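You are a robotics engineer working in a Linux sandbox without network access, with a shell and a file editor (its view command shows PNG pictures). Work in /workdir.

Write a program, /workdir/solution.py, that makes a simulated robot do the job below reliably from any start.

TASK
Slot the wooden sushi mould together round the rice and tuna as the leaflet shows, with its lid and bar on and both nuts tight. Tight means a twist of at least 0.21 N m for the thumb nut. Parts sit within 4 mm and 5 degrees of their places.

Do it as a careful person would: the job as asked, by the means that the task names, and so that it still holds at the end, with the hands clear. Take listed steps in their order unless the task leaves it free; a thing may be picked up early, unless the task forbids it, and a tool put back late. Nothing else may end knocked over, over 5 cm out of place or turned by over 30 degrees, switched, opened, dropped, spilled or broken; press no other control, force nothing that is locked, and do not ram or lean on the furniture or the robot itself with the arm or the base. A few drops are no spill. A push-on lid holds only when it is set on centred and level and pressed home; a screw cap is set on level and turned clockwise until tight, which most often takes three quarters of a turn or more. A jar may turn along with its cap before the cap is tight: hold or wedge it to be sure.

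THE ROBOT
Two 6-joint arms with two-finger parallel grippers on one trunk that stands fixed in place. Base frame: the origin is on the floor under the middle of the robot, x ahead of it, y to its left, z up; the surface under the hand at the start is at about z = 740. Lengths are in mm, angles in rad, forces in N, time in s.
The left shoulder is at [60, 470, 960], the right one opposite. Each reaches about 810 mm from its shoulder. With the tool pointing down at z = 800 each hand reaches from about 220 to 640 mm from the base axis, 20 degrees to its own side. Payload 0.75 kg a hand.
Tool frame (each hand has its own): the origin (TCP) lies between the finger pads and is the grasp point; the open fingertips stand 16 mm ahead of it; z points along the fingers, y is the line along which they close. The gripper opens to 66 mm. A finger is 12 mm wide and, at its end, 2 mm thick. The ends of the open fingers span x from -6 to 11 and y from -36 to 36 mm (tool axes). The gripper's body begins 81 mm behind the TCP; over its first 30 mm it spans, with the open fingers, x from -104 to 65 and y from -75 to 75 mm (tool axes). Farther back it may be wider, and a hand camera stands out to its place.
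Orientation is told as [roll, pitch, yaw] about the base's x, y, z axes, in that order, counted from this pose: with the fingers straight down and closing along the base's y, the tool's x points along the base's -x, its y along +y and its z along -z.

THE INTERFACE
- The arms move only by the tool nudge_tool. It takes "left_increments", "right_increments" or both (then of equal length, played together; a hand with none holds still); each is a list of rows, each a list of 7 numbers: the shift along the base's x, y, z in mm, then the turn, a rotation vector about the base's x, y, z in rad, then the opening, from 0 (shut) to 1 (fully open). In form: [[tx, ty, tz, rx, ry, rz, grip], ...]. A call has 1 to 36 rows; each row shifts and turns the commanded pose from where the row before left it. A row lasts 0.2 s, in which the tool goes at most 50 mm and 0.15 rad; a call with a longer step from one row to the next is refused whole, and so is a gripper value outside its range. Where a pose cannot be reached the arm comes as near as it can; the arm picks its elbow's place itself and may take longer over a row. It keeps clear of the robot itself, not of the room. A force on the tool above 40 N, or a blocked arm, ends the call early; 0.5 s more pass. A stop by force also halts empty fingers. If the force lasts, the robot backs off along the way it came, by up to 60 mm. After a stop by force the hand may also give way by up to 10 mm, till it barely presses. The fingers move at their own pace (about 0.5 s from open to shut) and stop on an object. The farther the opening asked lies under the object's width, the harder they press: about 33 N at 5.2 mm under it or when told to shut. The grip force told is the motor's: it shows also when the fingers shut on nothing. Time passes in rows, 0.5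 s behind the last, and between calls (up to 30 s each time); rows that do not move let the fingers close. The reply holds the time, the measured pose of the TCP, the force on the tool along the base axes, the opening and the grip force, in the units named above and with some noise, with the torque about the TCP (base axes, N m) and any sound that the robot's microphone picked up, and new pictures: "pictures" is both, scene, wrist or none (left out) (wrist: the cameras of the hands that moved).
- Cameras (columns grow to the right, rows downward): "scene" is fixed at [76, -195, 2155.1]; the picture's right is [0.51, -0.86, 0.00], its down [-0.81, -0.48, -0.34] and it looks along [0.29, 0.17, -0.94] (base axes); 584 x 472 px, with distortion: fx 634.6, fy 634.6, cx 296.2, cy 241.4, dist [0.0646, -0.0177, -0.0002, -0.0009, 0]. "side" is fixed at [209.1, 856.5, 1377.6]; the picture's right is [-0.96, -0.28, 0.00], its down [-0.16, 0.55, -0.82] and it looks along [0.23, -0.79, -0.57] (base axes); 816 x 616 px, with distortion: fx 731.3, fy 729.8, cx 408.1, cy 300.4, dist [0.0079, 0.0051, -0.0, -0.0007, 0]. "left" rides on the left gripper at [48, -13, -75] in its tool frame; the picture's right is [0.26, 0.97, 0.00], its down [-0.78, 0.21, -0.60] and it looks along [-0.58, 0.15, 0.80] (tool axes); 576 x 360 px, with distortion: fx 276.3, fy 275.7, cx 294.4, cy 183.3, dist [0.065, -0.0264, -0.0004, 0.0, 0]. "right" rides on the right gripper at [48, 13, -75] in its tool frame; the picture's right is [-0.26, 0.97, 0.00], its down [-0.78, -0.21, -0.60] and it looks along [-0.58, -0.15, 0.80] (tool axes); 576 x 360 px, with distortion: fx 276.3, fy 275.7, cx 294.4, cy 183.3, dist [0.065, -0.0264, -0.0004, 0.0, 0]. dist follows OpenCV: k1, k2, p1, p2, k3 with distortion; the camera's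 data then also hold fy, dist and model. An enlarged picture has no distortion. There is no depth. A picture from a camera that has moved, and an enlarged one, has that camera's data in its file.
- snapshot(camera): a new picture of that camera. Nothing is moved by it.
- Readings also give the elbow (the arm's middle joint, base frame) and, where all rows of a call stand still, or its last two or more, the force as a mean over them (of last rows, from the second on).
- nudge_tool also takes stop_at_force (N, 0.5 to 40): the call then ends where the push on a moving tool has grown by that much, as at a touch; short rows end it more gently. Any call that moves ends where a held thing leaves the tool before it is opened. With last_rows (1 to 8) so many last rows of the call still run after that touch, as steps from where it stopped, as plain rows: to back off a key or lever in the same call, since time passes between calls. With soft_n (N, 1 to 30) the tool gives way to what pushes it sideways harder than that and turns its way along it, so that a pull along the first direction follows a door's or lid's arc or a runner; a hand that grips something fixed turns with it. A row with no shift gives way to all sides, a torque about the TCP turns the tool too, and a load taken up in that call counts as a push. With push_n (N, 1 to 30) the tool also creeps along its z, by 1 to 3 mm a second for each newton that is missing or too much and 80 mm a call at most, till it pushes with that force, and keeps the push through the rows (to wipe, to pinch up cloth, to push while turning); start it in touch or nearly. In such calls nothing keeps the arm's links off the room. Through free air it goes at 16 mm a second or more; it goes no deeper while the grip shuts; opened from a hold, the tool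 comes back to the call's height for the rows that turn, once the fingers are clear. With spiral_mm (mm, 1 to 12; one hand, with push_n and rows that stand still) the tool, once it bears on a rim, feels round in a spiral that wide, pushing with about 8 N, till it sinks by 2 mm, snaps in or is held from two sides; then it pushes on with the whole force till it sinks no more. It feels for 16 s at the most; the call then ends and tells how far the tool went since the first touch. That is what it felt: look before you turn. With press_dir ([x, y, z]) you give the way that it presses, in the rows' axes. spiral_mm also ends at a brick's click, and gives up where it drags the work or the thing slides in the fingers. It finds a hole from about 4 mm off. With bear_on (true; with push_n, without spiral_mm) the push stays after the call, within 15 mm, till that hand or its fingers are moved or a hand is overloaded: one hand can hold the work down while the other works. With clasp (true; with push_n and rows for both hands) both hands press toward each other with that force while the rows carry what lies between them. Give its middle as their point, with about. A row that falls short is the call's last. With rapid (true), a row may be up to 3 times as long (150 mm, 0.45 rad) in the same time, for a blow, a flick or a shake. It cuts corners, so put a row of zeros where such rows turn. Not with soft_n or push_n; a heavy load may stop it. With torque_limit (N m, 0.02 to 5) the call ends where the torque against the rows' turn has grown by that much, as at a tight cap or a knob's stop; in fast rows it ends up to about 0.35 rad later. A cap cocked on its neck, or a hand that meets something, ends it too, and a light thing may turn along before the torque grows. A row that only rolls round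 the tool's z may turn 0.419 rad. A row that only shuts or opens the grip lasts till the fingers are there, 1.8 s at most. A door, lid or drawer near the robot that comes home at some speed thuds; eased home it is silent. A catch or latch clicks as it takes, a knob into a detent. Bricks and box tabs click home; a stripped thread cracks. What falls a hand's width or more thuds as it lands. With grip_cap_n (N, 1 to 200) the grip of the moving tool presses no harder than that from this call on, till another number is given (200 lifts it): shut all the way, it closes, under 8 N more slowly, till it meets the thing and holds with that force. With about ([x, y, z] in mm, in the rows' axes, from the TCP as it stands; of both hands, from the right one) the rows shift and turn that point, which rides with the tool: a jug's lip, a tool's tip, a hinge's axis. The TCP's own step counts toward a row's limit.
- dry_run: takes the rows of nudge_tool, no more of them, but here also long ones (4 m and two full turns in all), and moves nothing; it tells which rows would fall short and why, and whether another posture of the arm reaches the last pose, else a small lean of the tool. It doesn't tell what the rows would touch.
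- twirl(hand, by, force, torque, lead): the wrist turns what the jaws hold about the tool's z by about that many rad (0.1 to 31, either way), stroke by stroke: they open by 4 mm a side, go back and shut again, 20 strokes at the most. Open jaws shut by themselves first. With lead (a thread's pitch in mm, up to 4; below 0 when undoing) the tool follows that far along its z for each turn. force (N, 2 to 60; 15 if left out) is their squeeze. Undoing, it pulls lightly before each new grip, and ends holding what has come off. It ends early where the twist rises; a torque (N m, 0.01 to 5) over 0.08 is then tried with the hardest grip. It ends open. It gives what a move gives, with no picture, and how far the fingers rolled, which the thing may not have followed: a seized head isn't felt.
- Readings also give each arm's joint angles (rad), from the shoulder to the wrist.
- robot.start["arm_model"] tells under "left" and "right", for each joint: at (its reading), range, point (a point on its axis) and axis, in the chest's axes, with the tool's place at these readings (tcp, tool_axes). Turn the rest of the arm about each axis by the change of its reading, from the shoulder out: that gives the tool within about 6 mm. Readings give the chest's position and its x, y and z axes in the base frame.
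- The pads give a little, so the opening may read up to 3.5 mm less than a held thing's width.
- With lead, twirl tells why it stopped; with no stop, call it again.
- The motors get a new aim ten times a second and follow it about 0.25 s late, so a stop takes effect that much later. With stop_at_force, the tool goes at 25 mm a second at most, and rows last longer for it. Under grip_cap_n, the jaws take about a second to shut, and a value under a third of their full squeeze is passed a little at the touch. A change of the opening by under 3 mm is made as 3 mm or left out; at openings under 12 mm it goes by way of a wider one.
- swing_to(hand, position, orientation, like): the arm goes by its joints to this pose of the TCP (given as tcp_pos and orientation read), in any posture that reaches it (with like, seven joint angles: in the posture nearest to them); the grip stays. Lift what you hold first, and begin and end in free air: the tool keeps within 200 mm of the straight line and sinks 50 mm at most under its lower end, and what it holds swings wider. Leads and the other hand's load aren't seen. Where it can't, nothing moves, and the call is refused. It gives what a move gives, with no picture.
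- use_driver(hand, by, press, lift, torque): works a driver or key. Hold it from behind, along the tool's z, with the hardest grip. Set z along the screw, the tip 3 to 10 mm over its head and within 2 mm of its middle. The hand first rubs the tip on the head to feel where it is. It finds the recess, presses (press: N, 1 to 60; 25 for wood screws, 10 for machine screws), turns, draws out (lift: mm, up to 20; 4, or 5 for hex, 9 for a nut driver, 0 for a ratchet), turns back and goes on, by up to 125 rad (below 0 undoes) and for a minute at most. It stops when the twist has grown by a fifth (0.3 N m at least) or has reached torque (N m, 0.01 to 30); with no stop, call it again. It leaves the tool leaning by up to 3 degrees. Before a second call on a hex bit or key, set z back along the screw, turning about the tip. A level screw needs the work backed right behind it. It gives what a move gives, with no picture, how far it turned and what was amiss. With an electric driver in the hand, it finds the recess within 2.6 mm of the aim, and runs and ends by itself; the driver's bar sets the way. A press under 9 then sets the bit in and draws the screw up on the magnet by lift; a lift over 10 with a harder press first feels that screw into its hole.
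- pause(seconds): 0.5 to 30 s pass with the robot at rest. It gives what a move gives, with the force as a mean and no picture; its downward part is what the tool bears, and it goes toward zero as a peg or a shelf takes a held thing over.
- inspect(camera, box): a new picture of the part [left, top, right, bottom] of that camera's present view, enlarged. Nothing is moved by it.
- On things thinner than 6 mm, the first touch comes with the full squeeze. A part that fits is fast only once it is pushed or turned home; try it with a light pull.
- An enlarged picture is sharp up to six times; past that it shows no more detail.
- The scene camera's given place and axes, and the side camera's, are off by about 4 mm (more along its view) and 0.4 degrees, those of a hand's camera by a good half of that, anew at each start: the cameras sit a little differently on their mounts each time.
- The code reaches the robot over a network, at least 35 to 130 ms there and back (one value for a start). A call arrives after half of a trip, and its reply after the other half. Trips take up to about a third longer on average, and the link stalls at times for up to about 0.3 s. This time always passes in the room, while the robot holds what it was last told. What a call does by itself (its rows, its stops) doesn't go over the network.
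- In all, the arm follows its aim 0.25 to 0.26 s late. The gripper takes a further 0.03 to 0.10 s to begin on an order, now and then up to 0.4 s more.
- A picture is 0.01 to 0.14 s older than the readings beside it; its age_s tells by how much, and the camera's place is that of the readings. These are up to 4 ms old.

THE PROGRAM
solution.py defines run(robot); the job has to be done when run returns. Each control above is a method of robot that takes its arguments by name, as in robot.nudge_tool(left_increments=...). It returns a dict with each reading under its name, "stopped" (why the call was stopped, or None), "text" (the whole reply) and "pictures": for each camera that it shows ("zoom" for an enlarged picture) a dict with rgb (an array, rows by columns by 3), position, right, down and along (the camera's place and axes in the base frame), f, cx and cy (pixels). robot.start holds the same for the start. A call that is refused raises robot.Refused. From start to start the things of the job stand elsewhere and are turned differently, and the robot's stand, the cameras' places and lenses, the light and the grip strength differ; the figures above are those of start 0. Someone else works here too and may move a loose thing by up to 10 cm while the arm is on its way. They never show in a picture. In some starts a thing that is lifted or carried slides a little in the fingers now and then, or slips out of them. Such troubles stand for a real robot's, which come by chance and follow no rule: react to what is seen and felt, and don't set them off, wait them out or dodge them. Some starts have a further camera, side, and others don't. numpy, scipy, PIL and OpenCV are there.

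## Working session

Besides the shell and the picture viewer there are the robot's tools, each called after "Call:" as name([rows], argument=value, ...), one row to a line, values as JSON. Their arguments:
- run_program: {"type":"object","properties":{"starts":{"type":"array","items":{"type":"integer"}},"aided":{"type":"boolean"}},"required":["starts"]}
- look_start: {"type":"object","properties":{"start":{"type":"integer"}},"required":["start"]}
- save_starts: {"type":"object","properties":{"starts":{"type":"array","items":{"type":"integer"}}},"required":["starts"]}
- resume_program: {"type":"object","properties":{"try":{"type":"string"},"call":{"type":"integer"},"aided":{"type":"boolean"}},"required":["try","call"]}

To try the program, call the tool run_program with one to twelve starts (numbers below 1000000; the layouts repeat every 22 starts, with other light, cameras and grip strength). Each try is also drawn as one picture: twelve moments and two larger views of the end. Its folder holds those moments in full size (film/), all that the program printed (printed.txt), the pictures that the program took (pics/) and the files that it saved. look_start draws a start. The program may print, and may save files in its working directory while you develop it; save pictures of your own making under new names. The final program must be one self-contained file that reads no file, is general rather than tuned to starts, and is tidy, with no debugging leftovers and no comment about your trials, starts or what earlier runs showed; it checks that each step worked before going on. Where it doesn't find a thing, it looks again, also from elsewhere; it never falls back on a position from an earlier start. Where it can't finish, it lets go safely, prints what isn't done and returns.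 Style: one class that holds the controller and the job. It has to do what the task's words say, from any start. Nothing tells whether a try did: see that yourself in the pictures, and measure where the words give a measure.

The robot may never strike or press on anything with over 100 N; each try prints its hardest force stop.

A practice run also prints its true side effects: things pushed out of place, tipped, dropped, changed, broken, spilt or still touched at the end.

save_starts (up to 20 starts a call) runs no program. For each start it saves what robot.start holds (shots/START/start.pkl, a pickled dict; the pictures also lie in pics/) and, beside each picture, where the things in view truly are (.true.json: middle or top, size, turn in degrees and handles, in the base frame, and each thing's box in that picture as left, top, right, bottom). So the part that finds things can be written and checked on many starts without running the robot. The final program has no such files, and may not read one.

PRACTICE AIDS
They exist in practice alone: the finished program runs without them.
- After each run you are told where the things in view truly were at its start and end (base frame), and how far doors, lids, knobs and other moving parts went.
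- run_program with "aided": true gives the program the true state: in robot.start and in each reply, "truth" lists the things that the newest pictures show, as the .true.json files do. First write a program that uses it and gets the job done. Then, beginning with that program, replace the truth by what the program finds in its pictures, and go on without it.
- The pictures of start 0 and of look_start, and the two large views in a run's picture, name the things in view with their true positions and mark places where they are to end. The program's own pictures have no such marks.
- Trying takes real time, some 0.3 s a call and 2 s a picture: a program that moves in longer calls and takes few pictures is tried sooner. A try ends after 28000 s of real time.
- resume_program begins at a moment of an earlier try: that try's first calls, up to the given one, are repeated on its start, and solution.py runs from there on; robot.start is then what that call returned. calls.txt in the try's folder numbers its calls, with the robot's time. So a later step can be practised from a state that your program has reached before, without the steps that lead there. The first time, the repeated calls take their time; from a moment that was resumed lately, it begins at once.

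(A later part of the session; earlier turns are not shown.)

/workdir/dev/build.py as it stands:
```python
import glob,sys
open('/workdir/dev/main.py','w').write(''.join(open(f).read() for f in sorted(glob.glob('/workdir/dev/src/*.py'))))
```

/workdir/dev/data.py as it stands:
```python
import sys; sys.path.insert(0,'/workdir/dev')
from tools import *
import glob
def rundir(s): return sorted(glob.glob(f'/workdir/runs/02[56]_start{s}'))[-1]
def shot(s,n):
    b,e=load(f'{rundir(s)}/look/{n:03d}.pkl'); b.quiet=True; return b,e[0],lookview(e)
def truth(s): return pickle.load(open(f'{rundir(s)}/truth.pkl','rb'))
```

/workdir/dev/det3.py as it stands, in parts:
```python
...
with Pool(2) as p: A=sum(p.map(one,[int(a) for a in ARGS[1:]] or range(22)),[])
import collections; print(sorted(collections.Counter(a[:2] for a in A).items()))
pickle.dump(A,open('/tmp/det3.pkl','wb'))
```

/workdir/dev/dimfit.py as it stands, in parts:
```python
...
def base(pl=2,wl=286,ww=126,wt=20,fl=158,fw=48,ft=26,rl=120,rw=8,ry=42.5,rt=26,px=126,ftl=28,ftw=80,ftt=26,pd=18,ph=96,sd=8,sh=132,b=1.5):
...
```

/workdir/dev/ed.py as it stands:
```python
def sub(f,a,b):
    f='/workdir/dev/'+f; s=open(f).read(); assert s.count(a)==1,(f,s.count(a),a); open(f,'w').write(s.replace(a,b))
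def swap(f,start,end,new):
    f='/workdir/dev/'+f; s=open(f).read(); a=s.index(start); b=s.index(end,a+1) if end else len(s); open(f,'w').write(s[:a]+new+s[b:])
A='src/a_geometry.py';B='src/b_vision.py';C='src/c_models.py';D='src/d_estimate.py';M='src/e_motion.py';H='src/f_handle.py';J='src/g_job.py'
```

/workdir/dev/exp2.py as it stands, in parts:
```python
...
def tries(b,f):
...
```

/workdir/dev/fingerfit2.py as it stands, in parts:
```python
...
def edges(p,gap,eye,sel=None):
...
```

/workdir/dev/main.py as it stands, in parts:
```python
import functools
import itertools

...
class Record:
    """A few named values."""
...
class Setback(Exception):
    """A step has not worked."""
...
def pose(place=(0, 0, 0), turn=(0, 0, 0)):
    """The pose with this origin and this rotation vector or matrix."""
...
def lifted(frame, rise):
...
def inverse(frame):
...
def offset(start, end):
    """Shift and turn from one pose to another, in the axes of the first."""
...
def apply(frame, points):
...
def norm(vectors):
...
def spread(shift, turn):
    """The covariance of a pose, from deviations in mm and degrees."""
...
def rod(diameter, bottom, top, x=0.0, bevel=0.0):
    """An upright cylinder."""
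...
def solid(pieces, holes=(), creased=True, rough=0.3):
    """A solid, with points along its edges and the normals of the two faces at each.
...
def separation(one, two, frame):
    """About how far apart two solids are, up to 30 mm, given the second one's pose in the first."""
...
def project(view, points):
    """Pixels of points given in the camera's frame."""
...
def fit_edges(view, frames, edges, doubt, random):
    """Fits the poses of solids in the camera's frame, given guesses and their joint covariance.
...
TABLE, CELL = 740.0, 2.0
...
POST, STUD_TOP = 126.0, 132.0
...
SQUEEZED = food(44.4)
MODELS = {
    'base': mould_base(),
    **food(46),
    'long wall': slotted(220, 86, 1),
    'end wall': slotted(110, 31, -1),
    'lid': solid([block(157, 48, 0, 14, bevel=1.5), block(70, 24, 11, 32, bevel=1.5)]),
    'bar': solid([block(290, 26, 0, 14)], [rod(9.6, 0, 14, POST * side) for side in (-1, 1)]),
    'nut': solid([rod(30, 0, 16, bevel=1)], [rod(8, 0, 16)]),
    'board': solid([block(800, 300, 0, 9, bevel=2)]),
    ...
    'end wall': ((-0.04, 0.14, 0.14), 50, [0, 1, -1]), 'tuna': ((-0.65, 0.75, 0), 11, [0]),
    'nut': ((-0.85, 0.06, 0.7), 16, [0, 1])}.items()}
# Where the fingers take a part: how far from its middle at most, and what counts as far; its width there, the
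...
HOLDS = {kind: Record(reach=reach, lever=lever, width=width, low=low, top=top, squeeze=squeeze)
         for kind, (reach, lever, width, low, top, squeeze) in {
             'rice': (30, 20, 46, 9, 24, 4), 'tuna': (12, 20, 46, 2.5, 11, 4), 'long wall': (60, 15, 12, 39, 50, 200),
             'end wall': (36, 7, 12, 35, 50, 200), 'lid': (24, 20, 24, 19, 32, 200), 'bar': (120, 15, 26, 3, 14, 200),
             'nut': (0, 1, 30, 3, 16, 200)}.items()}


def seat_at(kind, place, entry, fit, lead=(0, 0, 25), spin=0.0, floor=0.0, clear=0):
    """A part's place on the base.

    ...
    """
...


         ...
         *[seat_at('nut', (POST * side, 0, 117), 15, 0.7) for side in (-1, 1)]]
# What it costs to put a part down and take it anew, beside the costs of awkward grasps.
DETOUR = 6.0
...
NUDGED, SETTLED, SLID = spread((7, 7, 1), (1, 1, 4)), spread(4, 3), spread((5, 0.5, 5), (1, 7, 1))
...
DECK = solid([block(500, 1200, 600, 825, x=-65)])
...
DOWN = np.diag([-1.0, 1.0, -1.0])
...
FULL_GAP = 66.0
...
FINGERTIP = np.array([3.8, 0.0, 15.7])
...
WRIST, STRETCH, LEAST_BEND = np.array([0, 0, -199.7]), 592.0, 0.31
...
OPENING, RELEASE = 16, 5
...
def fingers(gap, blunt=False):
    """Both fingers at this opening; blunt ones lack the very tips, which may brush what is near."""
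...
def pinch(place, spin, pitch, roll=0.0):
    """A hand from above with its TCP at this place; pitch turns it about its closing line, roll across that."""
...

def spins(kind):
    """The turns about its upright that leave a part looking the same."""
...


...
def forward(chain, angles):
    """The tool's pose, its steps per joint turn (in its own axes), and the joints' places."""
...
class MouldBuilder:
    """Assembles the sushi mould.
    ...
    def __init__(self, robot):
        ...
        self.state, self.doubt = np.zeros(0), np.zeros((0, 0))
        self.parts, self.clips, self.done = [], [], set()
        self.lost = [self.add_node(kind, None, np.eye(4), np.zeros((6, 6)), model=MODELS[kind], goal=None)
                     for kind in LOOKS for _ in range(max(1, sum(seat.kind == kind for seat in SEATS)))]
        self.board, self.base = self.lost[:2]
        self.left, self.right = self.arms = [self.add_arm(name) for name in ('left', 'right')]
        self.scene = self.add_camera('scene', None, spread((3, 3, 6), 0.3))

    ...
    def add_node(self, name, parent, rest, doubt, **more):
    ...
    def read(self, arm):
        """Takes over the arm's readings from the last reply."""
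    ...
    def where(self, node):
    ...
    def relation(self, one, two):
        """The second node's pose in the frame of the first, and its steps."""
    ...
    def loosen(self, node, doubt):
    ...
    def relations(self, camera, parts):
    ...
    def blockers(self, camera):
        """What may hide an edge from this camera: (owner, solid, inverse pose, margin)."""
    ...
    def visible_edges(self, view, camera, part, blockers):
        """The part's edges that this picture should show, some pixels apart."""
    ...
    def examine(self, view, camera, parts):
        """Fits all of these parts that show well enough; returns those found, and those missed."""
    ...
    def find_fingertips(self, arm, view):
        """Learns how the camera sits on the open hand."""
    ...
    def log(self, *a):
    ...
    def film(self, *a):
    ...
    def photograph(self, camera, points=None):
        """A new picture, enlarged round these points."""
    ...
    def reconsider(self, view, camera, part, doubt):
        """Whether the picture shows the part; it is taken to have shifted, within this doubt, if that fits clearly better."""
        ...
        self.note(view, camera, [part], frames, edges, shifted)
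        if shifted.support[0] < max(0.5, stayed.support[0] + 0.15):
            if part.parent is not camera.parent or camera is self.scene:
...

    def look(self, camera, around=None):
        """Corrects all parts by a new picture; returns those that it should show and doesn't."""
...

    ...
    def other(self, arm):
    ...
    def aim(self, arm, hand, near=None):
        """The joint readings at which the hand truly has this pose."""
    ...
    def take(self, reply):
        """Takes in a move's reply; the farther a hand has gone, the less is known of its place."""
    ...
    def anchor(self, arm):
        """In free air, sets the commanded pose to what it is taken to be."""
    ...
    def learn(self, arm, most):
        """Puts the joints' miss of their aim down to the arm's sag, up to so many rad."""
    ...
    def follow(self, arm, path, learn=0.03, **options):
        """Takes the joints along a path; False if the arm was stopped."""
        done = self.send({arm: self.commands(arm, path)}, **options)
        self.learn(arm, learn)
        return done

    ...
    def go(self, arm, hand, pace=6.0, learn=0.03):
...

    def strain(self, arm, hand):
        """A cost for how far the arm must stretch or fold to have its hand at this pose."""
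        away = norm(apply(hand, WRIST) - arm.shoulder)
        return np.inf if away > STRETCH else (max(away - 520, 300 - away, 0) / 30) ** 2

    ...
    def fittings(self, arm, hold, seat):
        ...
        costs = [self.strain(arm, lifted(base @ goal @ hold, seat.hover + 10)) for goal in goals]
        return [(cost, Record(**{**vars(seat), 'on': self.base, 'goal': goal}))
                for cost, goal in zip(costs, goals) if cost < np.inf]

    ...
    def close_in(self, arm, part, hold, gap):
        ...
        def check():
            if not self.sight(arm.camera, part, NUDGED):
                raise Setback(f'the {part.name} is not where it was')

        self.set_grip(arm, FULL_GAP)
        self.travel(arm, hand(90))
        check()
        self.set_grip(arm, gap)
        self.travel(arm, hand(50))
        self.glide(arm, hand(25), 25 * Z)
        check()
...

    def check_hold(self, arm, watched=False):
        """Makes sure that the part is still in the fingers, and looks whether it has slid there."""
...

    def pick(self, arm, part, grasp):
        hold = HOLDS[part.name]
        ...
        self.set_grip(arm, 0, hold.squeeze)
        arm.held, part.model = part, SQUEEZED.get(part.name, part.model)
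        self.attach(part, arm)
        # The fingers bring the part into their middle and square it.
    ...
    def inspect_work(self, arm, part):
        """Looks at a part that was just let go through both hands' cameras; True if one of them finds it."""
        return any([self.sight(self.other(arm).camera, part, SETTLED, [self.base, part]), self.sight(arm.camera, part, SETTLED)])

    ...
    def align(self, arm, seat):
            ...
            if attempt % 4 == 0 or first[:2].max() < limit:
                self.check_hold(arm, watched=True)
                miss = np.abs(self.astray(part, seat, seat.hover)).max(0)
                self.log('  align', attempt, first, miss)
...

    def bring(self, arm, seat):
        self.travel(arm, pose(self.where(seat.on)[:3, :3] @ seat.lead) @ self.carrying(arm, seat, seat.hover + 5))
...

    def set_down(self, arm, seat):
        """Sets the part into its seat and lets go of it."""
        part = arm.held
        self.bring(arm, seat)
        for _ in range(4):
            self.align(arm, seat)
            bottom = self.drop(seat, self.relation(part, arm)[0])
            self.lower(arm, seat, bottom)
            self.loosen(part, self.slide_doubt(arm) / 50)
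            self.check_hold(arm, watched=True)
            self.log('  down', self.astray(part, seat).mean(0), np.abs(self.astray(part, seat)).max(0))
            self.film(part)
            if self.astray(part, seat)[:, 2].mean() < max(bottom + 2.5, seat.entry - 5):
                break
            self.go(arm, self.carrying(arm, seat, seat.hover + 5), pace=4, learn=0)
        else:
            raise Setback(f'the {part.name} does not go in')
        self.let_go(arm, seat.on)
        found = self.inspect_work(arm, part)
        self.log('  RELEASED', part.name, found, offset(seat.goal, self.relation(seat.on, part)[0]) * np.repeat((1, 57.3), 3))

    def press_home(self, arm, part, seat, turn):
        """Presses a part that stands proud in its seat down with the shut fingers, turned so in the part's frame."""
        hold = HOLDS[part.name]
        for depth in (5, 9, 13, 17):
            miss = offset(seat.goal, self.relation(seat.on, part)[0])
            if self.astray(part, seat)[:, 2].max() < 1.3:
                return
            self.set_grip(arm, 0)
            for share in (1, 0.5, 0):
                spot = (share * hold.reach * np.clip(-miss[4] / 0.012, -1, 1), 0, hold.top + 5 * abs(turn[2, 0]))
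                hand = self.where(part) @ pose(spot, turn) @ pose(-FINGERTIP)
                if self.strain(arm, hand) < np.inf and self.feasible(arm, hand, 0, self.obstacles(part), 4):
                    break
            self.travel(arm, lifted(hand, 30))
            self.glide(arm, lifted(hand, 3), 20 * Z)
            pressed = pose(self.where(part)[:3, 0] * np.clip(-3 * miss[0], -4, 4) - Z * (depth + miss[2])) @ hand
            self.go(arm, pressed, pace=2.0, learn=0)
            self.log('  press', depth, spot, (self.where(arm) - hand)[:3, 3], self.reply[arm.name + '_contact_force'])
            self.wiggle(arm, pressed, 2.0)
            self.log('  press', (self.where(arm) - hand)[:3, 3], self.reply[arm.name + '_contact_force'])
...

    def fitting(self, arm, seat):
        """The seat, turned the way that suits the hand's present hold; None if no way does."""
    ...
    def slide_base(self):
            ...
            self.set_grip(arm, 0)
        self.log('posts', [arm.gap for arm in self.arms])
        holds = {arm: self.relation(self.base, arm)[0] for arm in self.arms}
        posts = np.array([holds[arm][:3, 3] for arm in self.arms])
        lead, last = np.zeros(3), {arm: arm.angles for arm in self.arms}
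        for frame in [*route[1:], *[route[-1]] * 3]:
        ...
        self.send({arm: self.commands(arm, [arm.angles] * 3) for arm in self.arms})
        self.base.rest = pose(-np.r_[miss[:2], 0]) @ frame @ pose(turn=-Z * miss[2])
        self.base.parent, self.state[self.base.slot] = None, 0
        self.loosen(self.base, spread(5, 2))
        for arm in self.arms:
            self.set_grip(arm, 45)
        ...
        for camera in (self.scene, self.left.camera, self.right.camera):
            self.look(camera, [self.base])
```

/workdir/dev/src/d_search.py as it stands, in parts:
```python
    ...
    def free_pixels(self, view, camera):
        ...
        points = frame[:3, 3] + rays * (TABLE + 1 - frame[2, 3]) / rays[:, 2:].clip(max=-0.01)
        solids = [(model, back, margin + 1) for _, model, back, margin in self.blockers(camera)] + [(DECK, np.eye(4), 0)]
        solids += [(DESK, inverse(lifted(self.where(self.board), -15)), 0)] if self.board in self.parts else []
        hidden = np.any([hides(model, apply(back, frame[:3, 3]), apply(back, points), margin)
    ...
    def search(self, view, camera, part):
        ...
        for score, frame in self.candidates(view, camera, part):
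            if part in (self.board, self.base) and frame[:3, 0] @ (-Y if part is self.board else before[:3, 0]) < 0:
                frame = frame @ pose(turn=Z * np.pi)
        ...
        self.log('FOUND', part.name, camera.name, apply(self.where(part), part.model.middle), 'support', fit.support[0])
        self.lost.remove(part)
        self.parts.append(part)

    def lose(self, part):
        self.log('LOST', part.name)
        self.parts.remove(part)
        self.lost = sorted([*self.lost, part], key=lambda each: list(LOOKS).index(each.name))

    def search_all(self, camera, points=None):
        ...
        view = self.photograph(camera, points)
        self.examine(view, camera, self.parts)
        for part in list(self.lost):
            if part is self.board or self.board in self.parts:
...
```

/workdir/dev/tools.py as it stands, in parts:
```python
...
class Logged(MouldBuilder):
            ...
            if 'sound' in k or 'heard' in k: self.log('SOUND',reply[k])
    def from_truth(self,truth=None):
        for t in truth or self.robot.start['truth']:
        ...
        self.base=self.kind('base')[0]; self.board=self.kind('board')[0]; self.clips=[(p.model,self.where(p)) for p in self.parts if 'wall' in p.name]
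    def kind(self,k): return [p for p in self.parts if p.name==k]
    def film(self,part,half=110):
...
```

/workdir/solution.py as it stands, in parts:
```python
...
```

View /tmp/m.png

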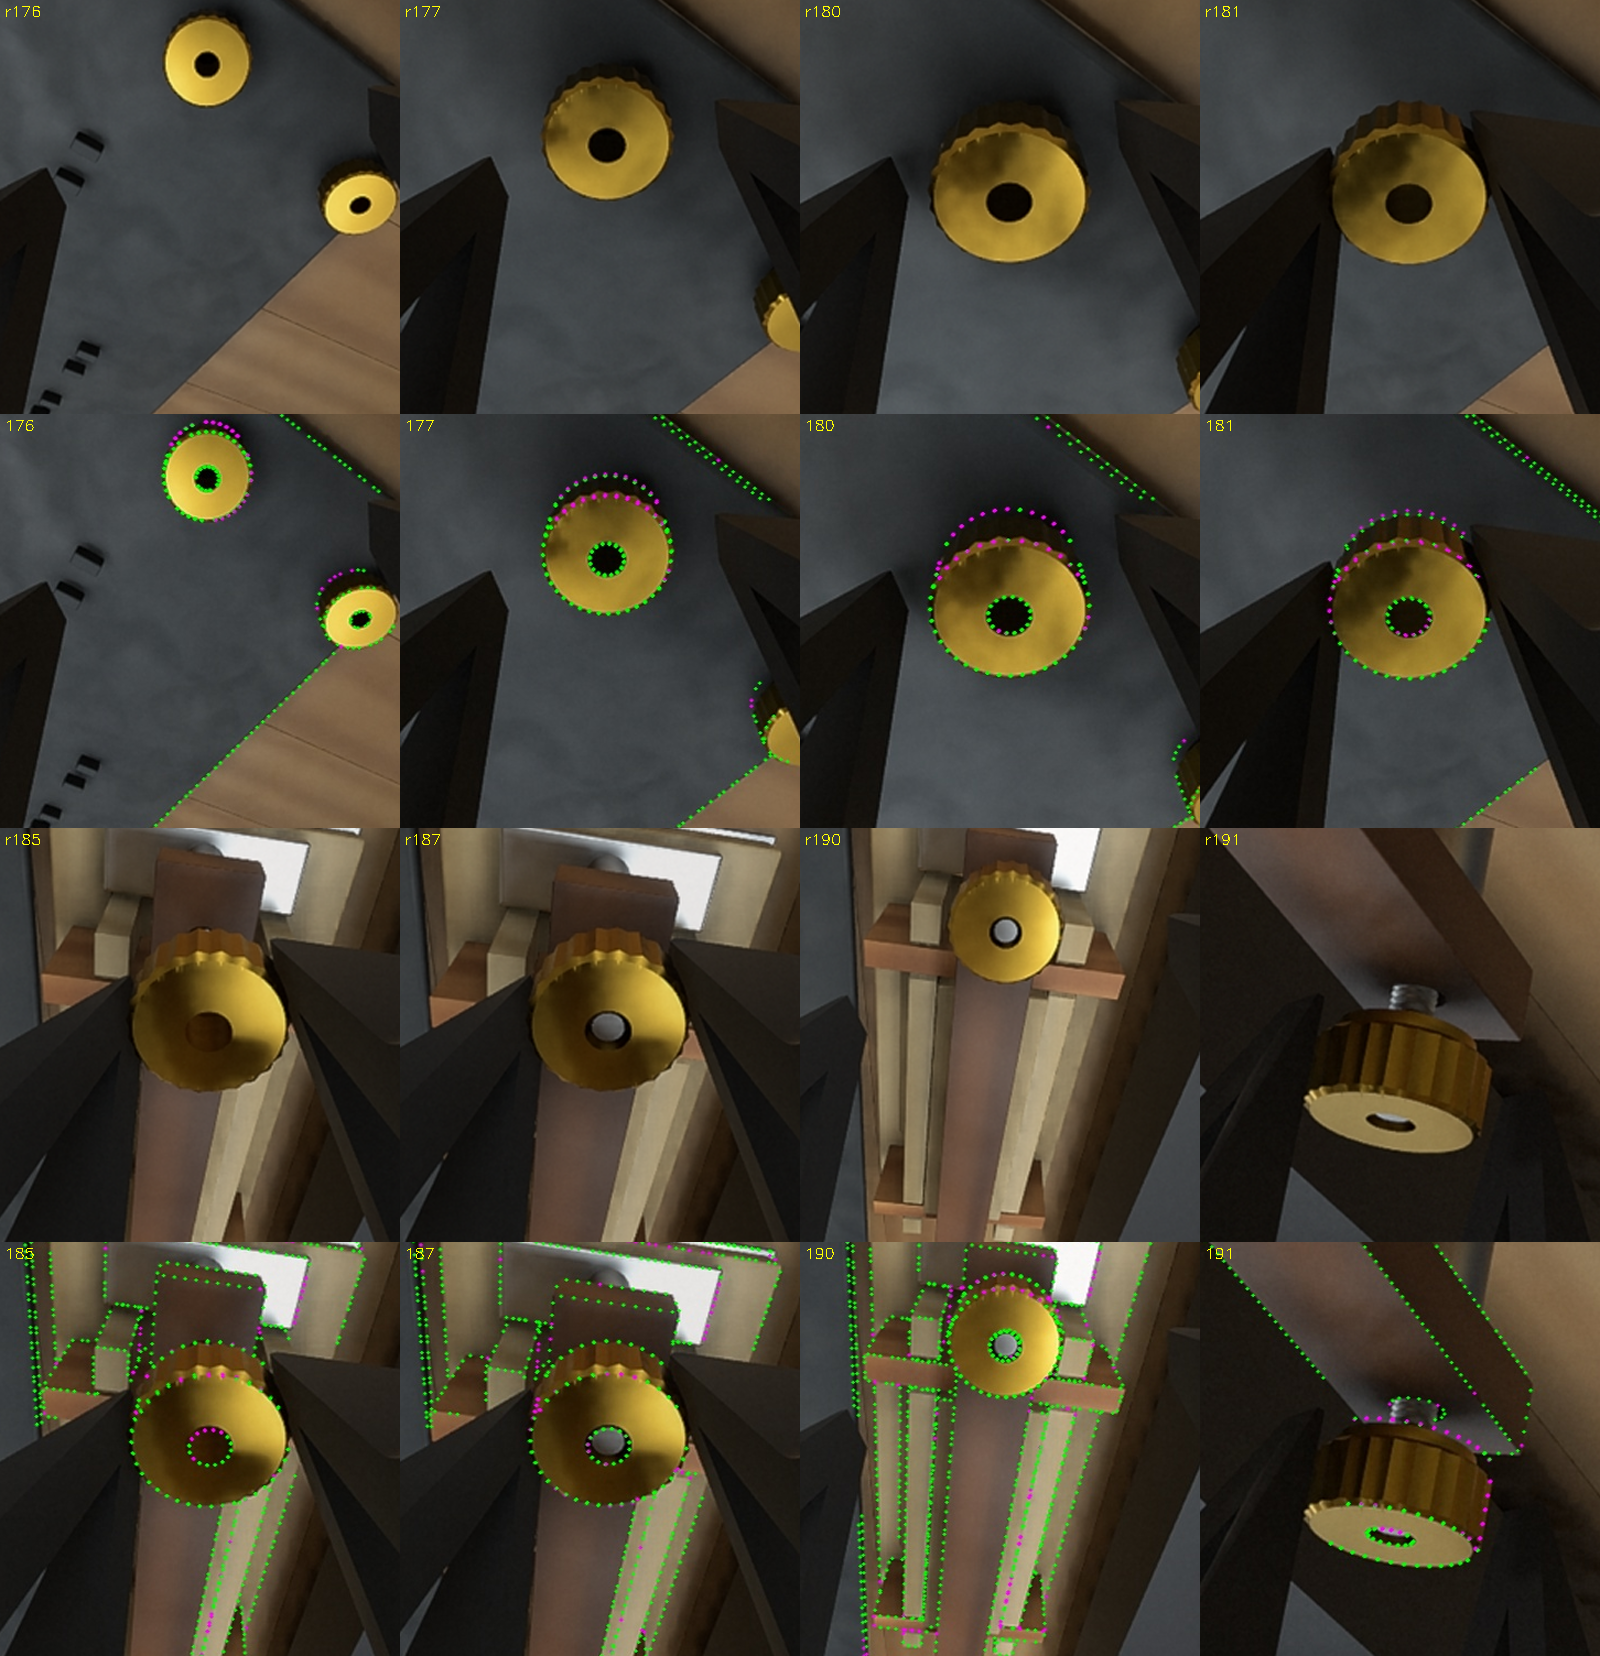

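```bash
cd /workdir/dev; cat > nutfit.py <<'E'
from data import *
import re
np.set_printoptions(precision=2)
cases=[]
for run in ('024_start0','024_start5','024_start7','024_start8','024_start11','024_start6'):
    L=[l for l in open(f'/workdir/runs/{run}/log.txt') if re.search(r'pic \d+ (left|right).*nut\d+/(\d+) \| nut\d+/(\d+) \| ERR',l) and int(re.findall(r'nut\d+/(\d+)',l)[-1])>50]
    for l in L[:3]+L[5:7]+L[9:13:2]:
        n=int(re.search(r'pic (\d+)',l)[1]); b,e=load(f'/workdir/runs/{run}/look/{n:03d}.pkl'); b.quiet=True; v=lookview(e); cam=[a.camera for a in b.arms if a.name==e[0]][0]
        p=min(b.kind('nut'),key=lambda p:norm(project(v,apply(b.relation(cam,p)[0],p.model.middle))-v.size/2)); b.examine(v,cam,[q for q in b.parts if q is not p])
        cases.append((b,v,cam,p,b.blockers(cam)))
print(len(cases))
def model(top,body,z0,z1,collar,zc,hole): return solid([rod(collar,0,zc),rod(body,z0,z1),rod(top,10,16)],[rod(hole,0,16)])
def score(x):
    m=model(*x) if x is not None else MODELS['nut']; S=[]
    for b,v,cam,p,B in cases:
        p.model=m; E=[b.visible_edges(v,cam,p,B)]; F,st=b.relations(cam,[p])
        if len(E[0])<15: continue
        f=fit_edges(v,F,E,st@b.doubt@st.T+spread(.3,.3),np.random.default_rng(0)); S.append((f.support[0],f.found.sum()))
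    return np.mean(S,0)
print('old',score(None))
x=np.array([27,29.4,4.5,14.7,24.5,2.5,8.2]); print(score(x))
for rnd in range(2):
  for i,ds in enumerate([(-.8,-.4,0,.4,.8),(-.8,-.4,0,.4,.8),(-1.4,-.7,0,.7,1.4),(-.8,-.4,0,.4,.8),(-2,-1,0,1,2),(-1,0,1),(-.4,-.2,0,.2,.4)]):
    r=[score(x+d*np.eye(7)[i]) for d in ds]; x[i]+=ds[int(np.argmax([a[0] for a in r]))]; print(i,x,[round(a[0],3).item() for a in r])
E
python build.py; OMP_NUM_THREADS=1 python nutfit.py
```

```text
42
old [ 0.53 34.07]
[ 0.46 42.84]
0 [27.8 29.4  4.5 14.7 24.5  2.5  8.2] [0.406, 0.421, 0.459, 0.501, 0.541]
1 [27.8 30.2  4.5 14.7 24.5  2.5  8.2] [0.472, 0.492, 0.541, 0.59, 0.607]
2 [27.8 30.2  3.8 14.7 24.5  2.5  8.2] [0.602, 0.624, 0.607, 0.588, 0.568]
3 [27.8 30.2  3.8 14.7 24.5  2.5  8.2] [0.598, 0.615, 0.624, 0.613, 0.586]
4 [27.8 30.2  3.8 14.7 23.5  2.5  8.2] [0.617, 0.629, 0.624, 0.618, 0.606]
5 [27.8 30.2  3.8 14.7 23.5  2.5  8.2] [0.619, 0.629, 0.628]
6 [27.8 30.2  3.8 14.7 23.5  2.5  8.4] [0.606, 0.62, 0.629, 0.631, 0.622]
0 [28.6 30.2  3.8 14.7 23.5  2.5  8.4] [0.54, 0.581, 0.631, 0.668, 0.682]
1 [28.6 30.2  3.8 14.7 23.5  2.5  8.4] [0.596, 0.649, 0.682, 0.678, 0.641]
2 [28.6 30.2  3.8 14.7 23.5  2.5  8.4] [0.642, 0.666, 0.682, 0.658, 0.63]
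3 [28.6 30.2  3.8 14.7 23.5  2.5  8.4] [0.659, 0.665, 0.682, 0.671, 0.637]
4 [28.6 30.2  3.8 14.7 23.5  2.5  8.4] [0.659, 0.67, 0.682, 0.678, 0.666]
5 [28.6 30.2  3.8 14.7 23.5  3.5  8.4] [0.671, 0.682, 0.682]
6 [28.6 30.2  3.8 14.7 23.5  3.5  8.4] [0.663, 0.676, 0.682, 0.674, 0.659]
```

```bash
cd /workdir/dev; python - <<'E'
from ed import *
S='src/d_search.py'
sub(C,"solid([rod(30, 0, 16, bevel=1)], [rod(8, 0, 16)])","solid([rod(24, 0, 5), rod(30, 3.8, 14.8), rod(28.2, 10, 16)], [rod(8.4, 0, 16)])")
sub(C,"'nut': (0, 1, 30, 3, 16, 200)","'nut': (0, 1, 30, 4, 16, 200)")
sub(C,"16, [0, 1])}.items()}","16, [0, 1, -1])}.items()}")
swap(C,"def seat_at","# What it costs",'''def seat_at(kind, place, entry, fit, slack=3.0, lead=(0, 0, 25), spin=0.0, floor=0.0, clear=0):
    """A part's place on the base.

    It comes by way of lead and is aligned within fit while it is clear of all; at the height of entry it
    begins to go in, and it has to end within slack. The fingertips stay above the floor.
    """
    return Record(kind=kind, goal=pose(place, Z * spin), entry=entry, hover=max(entry, clear) + 4, fit=fit,
                  slack=slack, lead=np.array(lead), floor=floor)


# The leaflet's steps, in their order.
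SEATS = [seat_at('rice', (0, 0, 28), 0, 0.9, 1.8),
         *[seat_at('tuna', (38.8 * side, 0, 52), 0, 0.9, 2.2, (8 * side, 0, 25)) for side in (1, -1)],
         *[seat_at('long wall', (0, 31 * side, 20), 8, 0.7, lead=(0, 12 * side, 40), floor=63.5) for side in (1, -1)],
         *[seat_at('end wall', (86 * side, 0, 20), 25, 0.8, spin=np.pi / 2, floor=63.5, clear=50) for side in (-1, 1)],
         seat_at('lid', (0, 0, 63), 7, 0.8),
         seat_at('bar', (0, 0, 96), 36, 0.7),
         *[seat_at('nut', (POST * side, 0, 117), 15, 0.7) for side in (-1, 1)]]
# How far down a nut is screwed, the wrist's roll to each side in a stroke, and the twist that counts as tight,
# with a margin for the wrist's friction.
THREAD, STROKE, TIGHT = 7.0, 2.7, 0.32
''')
sub(D,"""        self.parts, self.clips, self.done = [], [], set()
        self.lost = [self.add_node(kind, None, np.eye(4), np.zeros((6, 6)), model=MODELS[kind], goal=None)
                     for kind in LOOKS for _ in range(max(1, sum(seat.kind == kind for seat in SEATS)))]
        self.board, self.base = self.lost[:2]
""","""        self.lost = [self.add_node(kind, None, np.eye(4), spread(0, 0), model=MODELS[kind], seat=None, done=False)
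                     for kind in LOOKS for _ in range(max(1, sum(seat.kind == kind for seat in SEATS)))]
        self.parts, self.clips, (self.board, self.base) = [], [], self.lost[:2]
        self.board.rest, self.base.rest = pose(turn=-Z * np.pi / 2), pose(turn=Z * np.pi / 2)
""")
sub(S,"frame[:3, 0] @ (-Y if part is self.board else before[:3, 0]) < 0","frame[:3, 0] @ before[:3, 0] < 0")
sub(S,"for _, model, back, margin in self.blockers(camera)] + [(DECK, np.eye(4), 0)]\n","for owner, model, back, margin in self.blockers(camera)\n                  if owner.parent not in self.lost] + [(DECK, np.eye(4), 0)]\n")
sub(S,"""        self.parts.remove(part)
""","""        self.parts.remove(part)
        part.seat, part.done = None, False
""")
sub(S,"        self.examine(view, camera, self.parts)\n","        self.examine(view, camera, [part for part in self.parts if part.parent not in self.lost])\n")
sub(D,"        if shifted.support[0] < max(0.5, stayed.support[0] + 0.15):","        if shifted.support[0] < max(0.5, stayed.support[0] + 0.15) or len(edges[0]) < 30:")
swap(D,"    def look(self","XXXX" if 0 else None,'''    def look(self, camera, points=None):
        """Corrects all parts by a new picture; returns those that it should show and doesn't."""
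        return self.examine(self.photograph(camera, points), camera, self.parts)[1]

    def sight(self, camera, part, doubt, points=None):
        """Corrects all parts by a new picture; tells whether it shows this one, which may have shifted."""
        view = self.photograph(camera, points)
        self.examine(view, camera, [each for each in self.parts if each is not part])
        return self.reconsider(view, camera, part, doubt)
''')
sub(H,"Record(**{**vars(seat), 'on': self.base, 'goal': goal})","Record(**{**vars(seat), 'on': self.base, 'goal': goal, 'step': seat})")
sub(H,"""            if not self.sight(arm.camera, part, NUDGED):
                raise Setback(f'the {part.name} is not where it was')

""","""            if not self.sight(arm.camera, part, NUDGED):
                self.lose(part)
                self.search_all(arm.camera)
                raise Setback(f'the {part.name} is not where it was')

""")
sub(H,"""        check()
        self.set_grip(arm, gap)
""","""        check()
        if self.strain(arm, hand(), 6) == np.inf or not self.feasible(arm, hand(), gap, self.obstacles(), -1):
            raise Setback(f'the {part.name} has to be taken another way')
        self.set_grip(arm, gap)
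""")
sub(H,'''    def strain(self, arm, hand):''','''    def strain(self, arm, hand, grace=0):''')
sub(H,"np.inf if away > STRETCH else","np.inf if away > STRETCH + grace else")
swap(H,"    def check_hold","    def pick",'''    def holding(self, arm):
        return arm.gap > HOLDS[arm.held.name].width - 6

    def check_hold(self, arm, around=None):
        """Makes sure that the part is still in the fingers, and looks whether it has slid there; False if unseen.

        Given points to look at, the other hand's camera looks too.
        """
        part = arm.held
        if not self.holding(arm):
            raise Setback(f'the {part.name} is not in the fingers')
        seen = [self.sight(arm.camera, part, self.slide_doubt(arm))]
        if around is not None:
            seen.append(self.sight(self.other(arm).camera, part, self.slide_doubt(arm), around))
        self.log('  hold', seen, arm.gap, offset(np.eye(4), pose(turn=DOWN) @ self.relation(part, arm)[0]) * np.repeat((1, 57.3), 3))
        return any(seen)

''')
sub(H,"        arm.held, part.model = part, SQUEEZED.get(part.name, part.model)\n","        arm.held, part.model, part.seat = part, SQUEEZED.get(part.name, part.model), None\n")
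sub(H,"return any([self.sight(self.other(arm).camera, part, SETTLED, [self.base, part]), self.sight(arm.camera, part, SETTLED)])",
 "return any([self.sight(self.other(arm).camera, part, SETTLED, self.corners([part], 35)),\n                    self.sight(arm.camera, part, SETTLED)])")
sub(H,"""                self.check_hold(arm, watched=True)
                miss""","""                self.check_hold(arm, self.corners([part], 35))
                miss""")
swap(H,"    def bring(","    def fitting(",'''    def set_down(self, arm, seat):
        """Sets the part into its seat and lets go of it."""
        part = arm.held
        self.travel(arm, pose(self.where(seat.on)[:3, :3] @ seat.lead) @ self.carrying(arm, seat, seat.hover + 5))
        self.loosen(part, self.slide_doubt(arm) / 50)
        self.check_hold(arm, self.corners([self.base, part]))
        part.seat = seat if seat.step else None
        for _ in range(3):
            self.align(arm, seat)
            bottom = self.drop(seat, self.relation(part, arm)[0])
            self.lower(arm, seat, bottom)
            self.loosen(part, self.slide_doubt(arm) / 50)
            seen, miss = self.check_hold(arm, self.corners([part], 35)), self.astray(part, seat).mean(0)
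            self.log('  down', miss, np.abs(self.astray(part, seat)).max(0))
            self.film(part)
            if not seat.step or seen and miss[2] < max(bottom + 2.5, seat.entry - 5) and norm(miss[:2]) < 4:
                break
            self.go(arm, self.carrying(arm, seat, seat.hover + 5), pace=4, learn=0)
        else:
            raise Setback(f'the {part.name} does not go in')
        self.let_go(arm, seat.on)
        found = self.inspect_work(arm, part)
        self.log('  RELEASED', part.name, found, offset(seat.goal, self.relation(seat.on, part)[0]) * np.repeat((1, 57.3), 3))
        if not found:
            raise Setback(f'the {part.name} is not where it was let go')

    def pressing(self, part, along):
        """An arm, and its pose with the shut fingertips on the part's top, at most so far along it."""
        options, obstacles = [], self.obstacles(part)
        for arm, share, spin, pitch in itertools.product(self.arms, (1, 0.5, 0), spins('bar'), np.linspace(-0.6, 0.6, 9)):
            tips = pinch((share * along, 0, HOLDS[part.name].top + 5 * abs(pitch)), spin, pitch)
            hand = self.where(part) @ tips @ pose(-FINGERTIP)
            far = norm(offset(self.where(arm), hand) * np.repeat((1, 60), 3))
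            options.append((self.strain(arm, hand) + 4 * pitch ** 2 + 8 * (1 - share) + far / 40, arm, hand))
        for cost, arm, hand in sorted(options, key=lambda option: option[0]):
            if cost < np.inf and self.feasible(arm, hand, 0, obstacles, 4):
                return arm, hand
        raise Setback(f'no hand can press the {part.name} home')

    def press_home(self, part):
        """Presses a part that stands proud in its seat down with the shut fingers."""
        for depth in (5, 9, 13, 17):
            miss = offset(part.seat.goal, self.relation(self.base, part)[0])
            if self.astray(part, part.seat)[:, 2].max() < 1.3:
                return
            arm, hand = self.pressing(part, HOLDS[part.name].reach * np.clip(-miss[4] / 0.012, -1, 1))
            self.watch(self.other(arm))
            self.set_grip(arm, 0)
            self.travel(arm, lifted(hand, 30))
            self.glide(arm, lifted(hand, 3), 20 * Z)
            pressed = pose(self.where(part)[:3, 0] * np.clip(-3 * miss[0], -4, 4) - Z * (depth + miss[2])) @ hand
            self.go(arm, pressed, pace=2.0, learn=0)
            self.log('  press', depth, (self.where(arm) - hand)[:3, 3], self.reply[arm.name + '_contact_force'])
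            self.wiggle(arm, pressed, 2.0)
            self.log('  press', (self.where(arm) - hand)[:3, 3], self.reply[arm.name + '_contact_force'])
            self.go(arm, lifted(hand, 45), pace=6)
            self.set_grip(arm, FULL_GAP)
            self.loosen(part, spread((1, 0.4, 1 + abs(miss[2])), 1))
            found = self.inspect_work(arm, part)
            self.log('  PRESSED', part.name, found, offset(part.seat.goal, self.relation(self.base, part)[0]) * np.repeat((1, 57.3), 3))
            if not found:
                raise Setback(f'the {part.name} is not where it was pressed')

    def spots(self, part):
        """Level places for a part, as (what it stands on, pose there): for a nut the fitted bar, else board and table."""
        turns = [pose(turn=Z * turn) for turn in spins('nut')]
        for bar in self.parts:
            if (bar.name, part.name) == ('bar', 'nut') and bar.done:
                return [(bar, pose((x, 0, bar.model.high[2])) @ turn) for x in range(-60, 61, 20) for turn in turns]
        found, edge = [], self.board.model.high
        for x, y, turn in itertools.product(range(-500, 501, 25), range(-250, 126, 25), turns):
            corners = np.abs(apply(turn, part.model.box) + (x, y, 0))[:, :2]
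            if (corners < edge[:2] - 8).all() or (corners > edge[:2] + 8).all(0).any():
                found.append((self.board, pose((x, y, edge[2] * (corners < edge[:2]).all())) @ turn))
        return found

    def free_spot(self, arm, seat):
        """A seat for putting the held part down, from where a hand can take it on well to this one."""
        part, hold, options = arm.held, self.relation(arm.held, arm)[0], []
        above = lifted(self.where(self.base) @ seat.goal, seat.hover) @ pose(turn=DOWN)
        next_arm = min(self.arms, key=lambda each: norm(apply(above, WRIST) - each.shoulder) - 70 * (each is arm))
        spots, now = self.spots(part), self.where(arm)
        on, under = spots[0][0], self.where(spots[0][0])
        for _, goal in spots:
            hand = under @ goal @ hold
            options.append((self.strain(arm, hand) + 2 * self.strain(next_arm, under @ goal @ pose(turn=DOWN), 150)
                            + norm(hand[:3, 3] - now[:3, 3]) / 100 + (1 - hand[:3, 1] @ now[:3, 1]), goal))
        others = [(each.model, self.where(each)) for each in self.parts if each not in (part, self.board, on)]
        others += [(DECK, np.eye(4)), *self.clips]
        for cost, goal in sorted(options, key=lambda option: option[0]):
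            back, room = inverse(under @ goal), 22 if on is self.board else 10
            spot = Record(on=on, goal=goal, step=None, entry=0, hover=8, lead=25 * Z, fit=room / 4, floor=0)
            if (cost < np.inf and all(separation(part.model, model, back @ frame) > room for model, frame in others)
                    and self.fits_in(arm, part, spot, hold)):
                self.log('  spot', (under @ goal)[:3, 3], cost)
                return spot
        raise Setback(f'there is no room to put the {part.name} down')

''')
sub(H,"""        self.base.rest = pose(-np.r_[miss[:2], 0]) @ frame @ pose(turn=-Z * miss[2])
        self.base.parent, self.state[self.base.slot] = None, 0
        self.loosen(self.base, spread(5, 2))
""","""        frame = pose(-np.r_[miss[:2], 0]) @ frame @ pose(turn=Z * (np.pi * (frame[1, 0] < 0) - miss[2]))
        self.place(self.base, self.board, inverse(self.where(self.board)) @ frame, spread(5, 2))
""")
sub(H,"            self.look(camera, [self.base])","            self.look(camera, self.corners([self.base]))")
sub(H,"""        self.log('posts', [arm.gap for arm in self.arms])
""","""        self.log('posts', [arm.gap for arm in self.arms])
        if min(arm.gap for arm in self.arms) < 12:
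            raise Setback('a hand has missed its post')
""")
sub(M,"        self.learn(arm, learn)\n        return done","""        self.learn(arm, learn * done)
        if arm.held and not self.holding(arm):
            raise Setback(f'the {arm.held.name} has slipped from the fingers')
        return done""")
open(J,'w').write('''
    # -------------------------------------------------------------- the nuts

    def round_nut(self, arm, nut, roll, rise=0.0):
        """The hand's pose round a nut on its stud, with the wrist rolled so far clockwise from its middle."""
        hand = self.where(self.base) @ pinch(nut.seat.step.goal[:3, 3] + Z * (FINGERTIP[2] + 0.5 + rise), 0, 0)
        return hand @ pose(turn=Z * (roll - self.clockwise(arm)[5] * self.aim(arm, hand)[5]))

    def clockwise(self, arm):
        """The change of the joints that rolls the hand clockwise by one rad."""
        return np.eye(6)[5] * np.sign(forward(arm.chain, arm.angles)[1][5, 5])

    def roll(self, arm, by, **options):
        path = arm.target + np.outer(np.linspace(0, by, int(abs(by) / 0.135) + 2)[1:], self.clockwise(arm))
        return self.follow(arm, list(path), 0, **options)

    def grip_nut(self, arm, nut, roll, squeeze):
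        """Centres the fingers on the nut, so that they do not push the mould, and shuts them."""
        for attempt in range(6):
            hand = self.round_nut(arm, nut, roll)
            miss = np.abs((self.where(arm) - hand)[:3, 3])
            self.log('  centre', miss)
            if (miss < np.array([0.7, 0.7, 1.5]) * (1 + attempt / 4)).all():
                break
            self.glide(arm, hand, 15 * Z, learn=0.008)
        self.set_grip(arm, 0, squeeze)
        if not 26 < arm.gap < 32:
            raise Setback('the fingers do not hold the nut')

    def twist(self, arm):
        return abs(np.dot(self.reply[arm.name + '_moment'], arm.reading[:3, 2]))

    def bears_twist(self, arm):
        """Twists the gripped nut on in small steps; True as soon as it stands a tight nut's twist."""
        for _ in range(14):
            self.follow(arm, [arm.target + 0.014 * self.clockwise(arm)] * 3, 0)
            twists = [self.twist(arm)]
            while np.mean(twists) > TIGHT and len(twists) < 3:
                self.take(self.robot.pause(seconds=0.5))
                twists.append(self.twist(arm))
            self.log('    twist', np.round(twists, 2).tolist(), round(arm.angles[5], 3))
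            if np.mean(twists) > TIGHT:
                return True
        return False

    def screw_tight(self, nut):
        """Turns a nut down in strokes until it resists, and then tries its twist with the hardest grip."""
        arm = min(self.arms, key=lambda each: self.strain(each, self.round_nut(each, nut, 0), 100))
        gap, resists = HOLDS['nut'].width + OPENING, 0
        self.watch(self.other(arm))
        self.set_grip(arm, gap)
        self.travel(arm, self.round_nut(arm, nut, -STROKE, 35))
        self.look(arm.camera)
        for stroke in range(24):
            if resists:
                self.grip_nut(arm, nut, 0.2 * resists - STROKE, 200)
                if self.bears_twist(arm):
                    break
                resists -= 1
                self.set_grip(arm, gap)
                self.roll(arm, -0.4)
                continue
            self.grip_nut(arm, nut, -STROKE, 22)
            resists = 0 if self.roll(arm, 2 * STROKE, torque_limit=0.15) else 3
            self.log('STROKE', stroke, resists, round(arm.angles[5], 2), arm.gap, self.twist(arm), self.reply[arm.name + '_contact_force'])
            self.set_grip(arm, gap)
            if resists:
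                self.go(arm, lifted(self.where(arm), 40))
                self.travel(arm, self.round_nut(arm, nut, 0.2 * resists - STROKE, 35))
                self.look(arm.camera)
            else:
                self.roll(arm, -2 * STROKE)
        else:
            raise Setback('the nut does not get tight')
        self.set_grip(arm, gap)
        self.go(arm, lifted(self.where(arm), 45))
        self.set_grip(arm, FULL_GAP)
        nut.seat.goal = lifted(nut.seat.step.goal, -THREAD)
        self.place(nut, self.base, lifted(nut.seat.goal, THREAD / 3), spread((0.3, 0.3, THREAD / 2), 0.3))
        found = self.inspect_work(arm, nut)
        self.log('TIGHT', found, self.relation(self.base, nut)[0][:3, 3])

    # -------------------------------------------------------------- taking stock

    def tour(self, arm, stops):
        """Looks at the table through the hand's camera, from so many places."""
        places = [(450, 0, 2.2), (520, 300, 2.9), (380, 280, 1.0), (300, 0, 1.6), (600, 120, 2.6), (620, 450, 3.1),
                  (450, 480, 3.1), (280, 400, 2.4), (270, 180, 1.2)]
        for x, y, azimuth in places[stops]:
            self.stand_by(arm, self.view_pose(arm, np.array([x, y * arm.side, TABLE + 20]), arm.side * azimuth, 1.0, 360))
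            yield
        self.park(arm)

    def survey(self):
        """Checks where the parts are with the arms out of the way, and searches for those that are not."""
        for arm in self.arms:
            self.park(arm)
        top = [part for part in self.parts if part.done][-1:]
        for part in [part for part in self.parts if part is not self.board and (not part.done or part in top)]:
            if part.parent not in self.lost and not self.sight(
                    self.scene, part, SETTLED if part.seat else NUDGED, self.corners([part], 60)):
                self.lose(part)
        for _ in range(2):
            if self.lost:
                self.search_all(self.scene, np.array([[x, y, TABLE] for x in (190, 740) for y in (-600, 600)]))
        if self.board in self.lost:
            raise Setback('the board is not to be seen')

    def calibrate(self):
        """Learns each arm's errors from how the parts look through its camera."""
        for arm in self.arms:
            self.find_fingertips(arm, self.photograph(arm.camera))
            for _ in self.tour(arm, slice(3)):
                self.look(arm.camera)
            self.log(arm.name, self.state[arm.bias] * 57.3, 'doubt', np.sqrt(np.diag(self.doubt)[arm.bias]) * 57.3)
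        self.clips = [(part.model, self.where(part)) for part in self.parts if 'wall' in part.name]
        self.calibrated = True

    def find_all(self):
        """Sees to it that the place of every part is known, looking from elsewhere if need be."""
        self.survey()
        if not self.calibrated:
            self.calibrate()
        for arm in self.arms:
            for _ in self.tour(arm, slice(None)) if self.lost else ():
                self.search_all(arm.camera)
                if not self.lost:
                    break

    def free_hands(self):
        """Puts down what a hand holds, notes what has slipped from it, and lifts the hands clear."""
        for arm in self.arms:
            part = arm.held
            if part and self.holding(arm):
                self.go(arm, lifted(self.where(arm), 30), pace=4)
                self.set_down(arm, self.free_spot(arm, self.next_seat()))
            elif part:
                arm.held, part.model = None, MODELS[part.name]
                if part.seat and np.abs(self.astray(part, part.seat)[:, :2]).max() < 15:
                    self.place(part, self.base, part.seat.goal, SETTLED / 4)
                else:
                    self.lose(part)
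        for arm in self.arms:
            if self.where(arm)[2, 3] < TABLE + 180:
                self.set_grip(arm, min(arm.gap + RELEASE, FULL_GAP))
                self.go(arm, lifted(self.where(arm), 60))

    # -------------------------------------------------------------- the job

    def occupant(self, seat):
        return next((part for part in self.parts if part.seat and part.seat.step is seat), None)

    def next_seat(self):
        return next((seat for seat in SEATS if not (self.occupant(seat) and self.occupant(seat).done)), None)

    def install(self, seat):
        """Takes the nearest part that suits the seat into it, or to where it can be taken better."""
        place = (self.where(self.base) @ seat.goal)[:3, 3]
        loose = [part for part in self.parts if part.name == seat.kind and not part.seat]
        if not loose:
            raise Setback(f'the {seat.kind} is not to be found')
        part = min(loose, key=lambda each: norm(self.where(each)[:3, 3] - place))
        arm, grasp = self.plan(part, seat)
        self.watch(self.other(arm))
        self.pick(arm, part, grasp)
        self.set_down(arm, self.fitting(arm, seat) or self.free_spot(arm, seat))

    def finish(self, part, tries):
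        """Makes a part that is in its seat fast; one that sits badly counts as loose again."""
        if part.name == 'nut':
            self.screw_tight(part)
        elif part.name in ('long wall', 'end wall', 'bar'):
            self.press_home(part)
        miss = np.abs(self.astray(part, part.seat)).max(0)
        part.done = miss[:2].max() < min(part.seat.slack + 0.2 * tries, 3.5) and miss[2] < 3.5
        self.log('FINISH', part.name, part.done, miss)
        if not part.done and part.name != 'nut':
            part.seat = None

    def assemble(self):
        """Goes through the steps that are left."""
        if self.base in self.lost:
            raise Setback('the base is not to be found')
        for _ in range(4):
            if not any(part.seat for part in self.parts) and not self.base_is_ready():
                self.slide_base()
        self.mark('ready')
        while seat := self.next_seat():
            self.tries[seat] += 1
            if self.tries[seat] > 16:
                raise Setback(f'the {seat.kind} will not sit right')
            if self.occupant(seat):
                self.finish(self.occupant(seat), self.tries[seat] - 2)
                self.mark(f'seat{SEATS.index(seat)}')
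            else:
                self.install(seat)

    def mark(self, *a):
        pass

    def work(self):
        """Does the job; after a setback it frees its hands, takes stock and goes on."""
        for arm in self.arms:
            self.anchor(arm)
        for _ in range(20):
            try:
                self.free_hands()
                self.find_all()
                self.assemble()
                break
            except (Setback, self.robot.Refused) as setback:
                print(f'Setback: {setback}.')
                self.log('SETBACK', setback)
                self.mark('setback%d' % _)
                if max(self.tries.values(), default=0) > 16:
                    break
        for _ in range(3):
            with contextlib.suppress(Setback, self.robot.Refused):
                self.free_hands()
                for arm in self.arms:
                    self.park(arm)
                break
        left = SEATS[SEATS.index(self.next_seat()):] if self.next_seat() else []
        print(f'Not done: {", ".join(seat.kind for seat in left)}.' if left else 'The mould is together and both nuts are tight.')


def run(robot):
    MouldBuilder(robot).work()
''')
sub(A,"import functools\n","import collections\nimport contextlib\nimport functools\n")
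sub(D,"        self.board.rest, self.base.rest","        self.calibrated, self.tries = False, collections.Counter()\n        self.board.rest, self.base.rest")
E
cat > exp5.py <<'E'
from tools import *
def run(robot):
    b=begin(robot)
    try: b.work()
    except Exception: b.log(traceback.format_exc()); print(traceback.format_exc()[-200:])
    b.flush()
E
python - <<'E'
s=open('/workdir/dev/tools.py').read()
a=s.index("    def from_truth"); b=s.index("    def kind(")
s=s[:a]+s[b:]
s=s.replace("def kind(self,k)","def kind(self,k)")
open('/workdir/dev/tools.py','w').write(s)
E
python build.py; python -c "import main"; cd ..; printf "import sys; sys.path.insert(0,'/workdir/dev')\nfrom exp5 import run\n" > solution.py; grep -n "\.goal\b" dev/main.py | grep -E "part\.goal|p\.goal|nut\.goal"; python -m pyflakes dev/main.py 2>&1 | head
```

```text
1432:        hand = self.where(self.base) @ pinch(nut.seat.step.goal[:3, 3] + Z * (FINGERTIP[2] + 0.5 + rise), 0, 0)
1504:        nut.seat.goal = lifted(nut.seat.step.goal, -THREAD)
python3.13: No module named pyflakes
```

```bash
cd /workdir/dev; python - <<'E'
from ed import *
S='src/d_search.py'
sub(S,"""        self.lost.remove(part)
        self.parts.append(part)
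""","""        self.lost.remove(part)
        self.parts = sorted([*self.parts, part], key=rank)
""")
sub(S,"key=lambda each: list(LOOKS).index(each.name))","key=rank)")
sub(C,"def spins(kind):",'''def rank(part):
    return list(LOOKS).index(part.name)


def spins(kind):''')
sub(J,"        top = [part for part in self.parts if part.done][-1:]\n","        top = [part for part in map(self.occupant, SEATS) if part and part.done][-1:]\n")
E
python build.py; python -c "import main"
```

```text
(no output)
```

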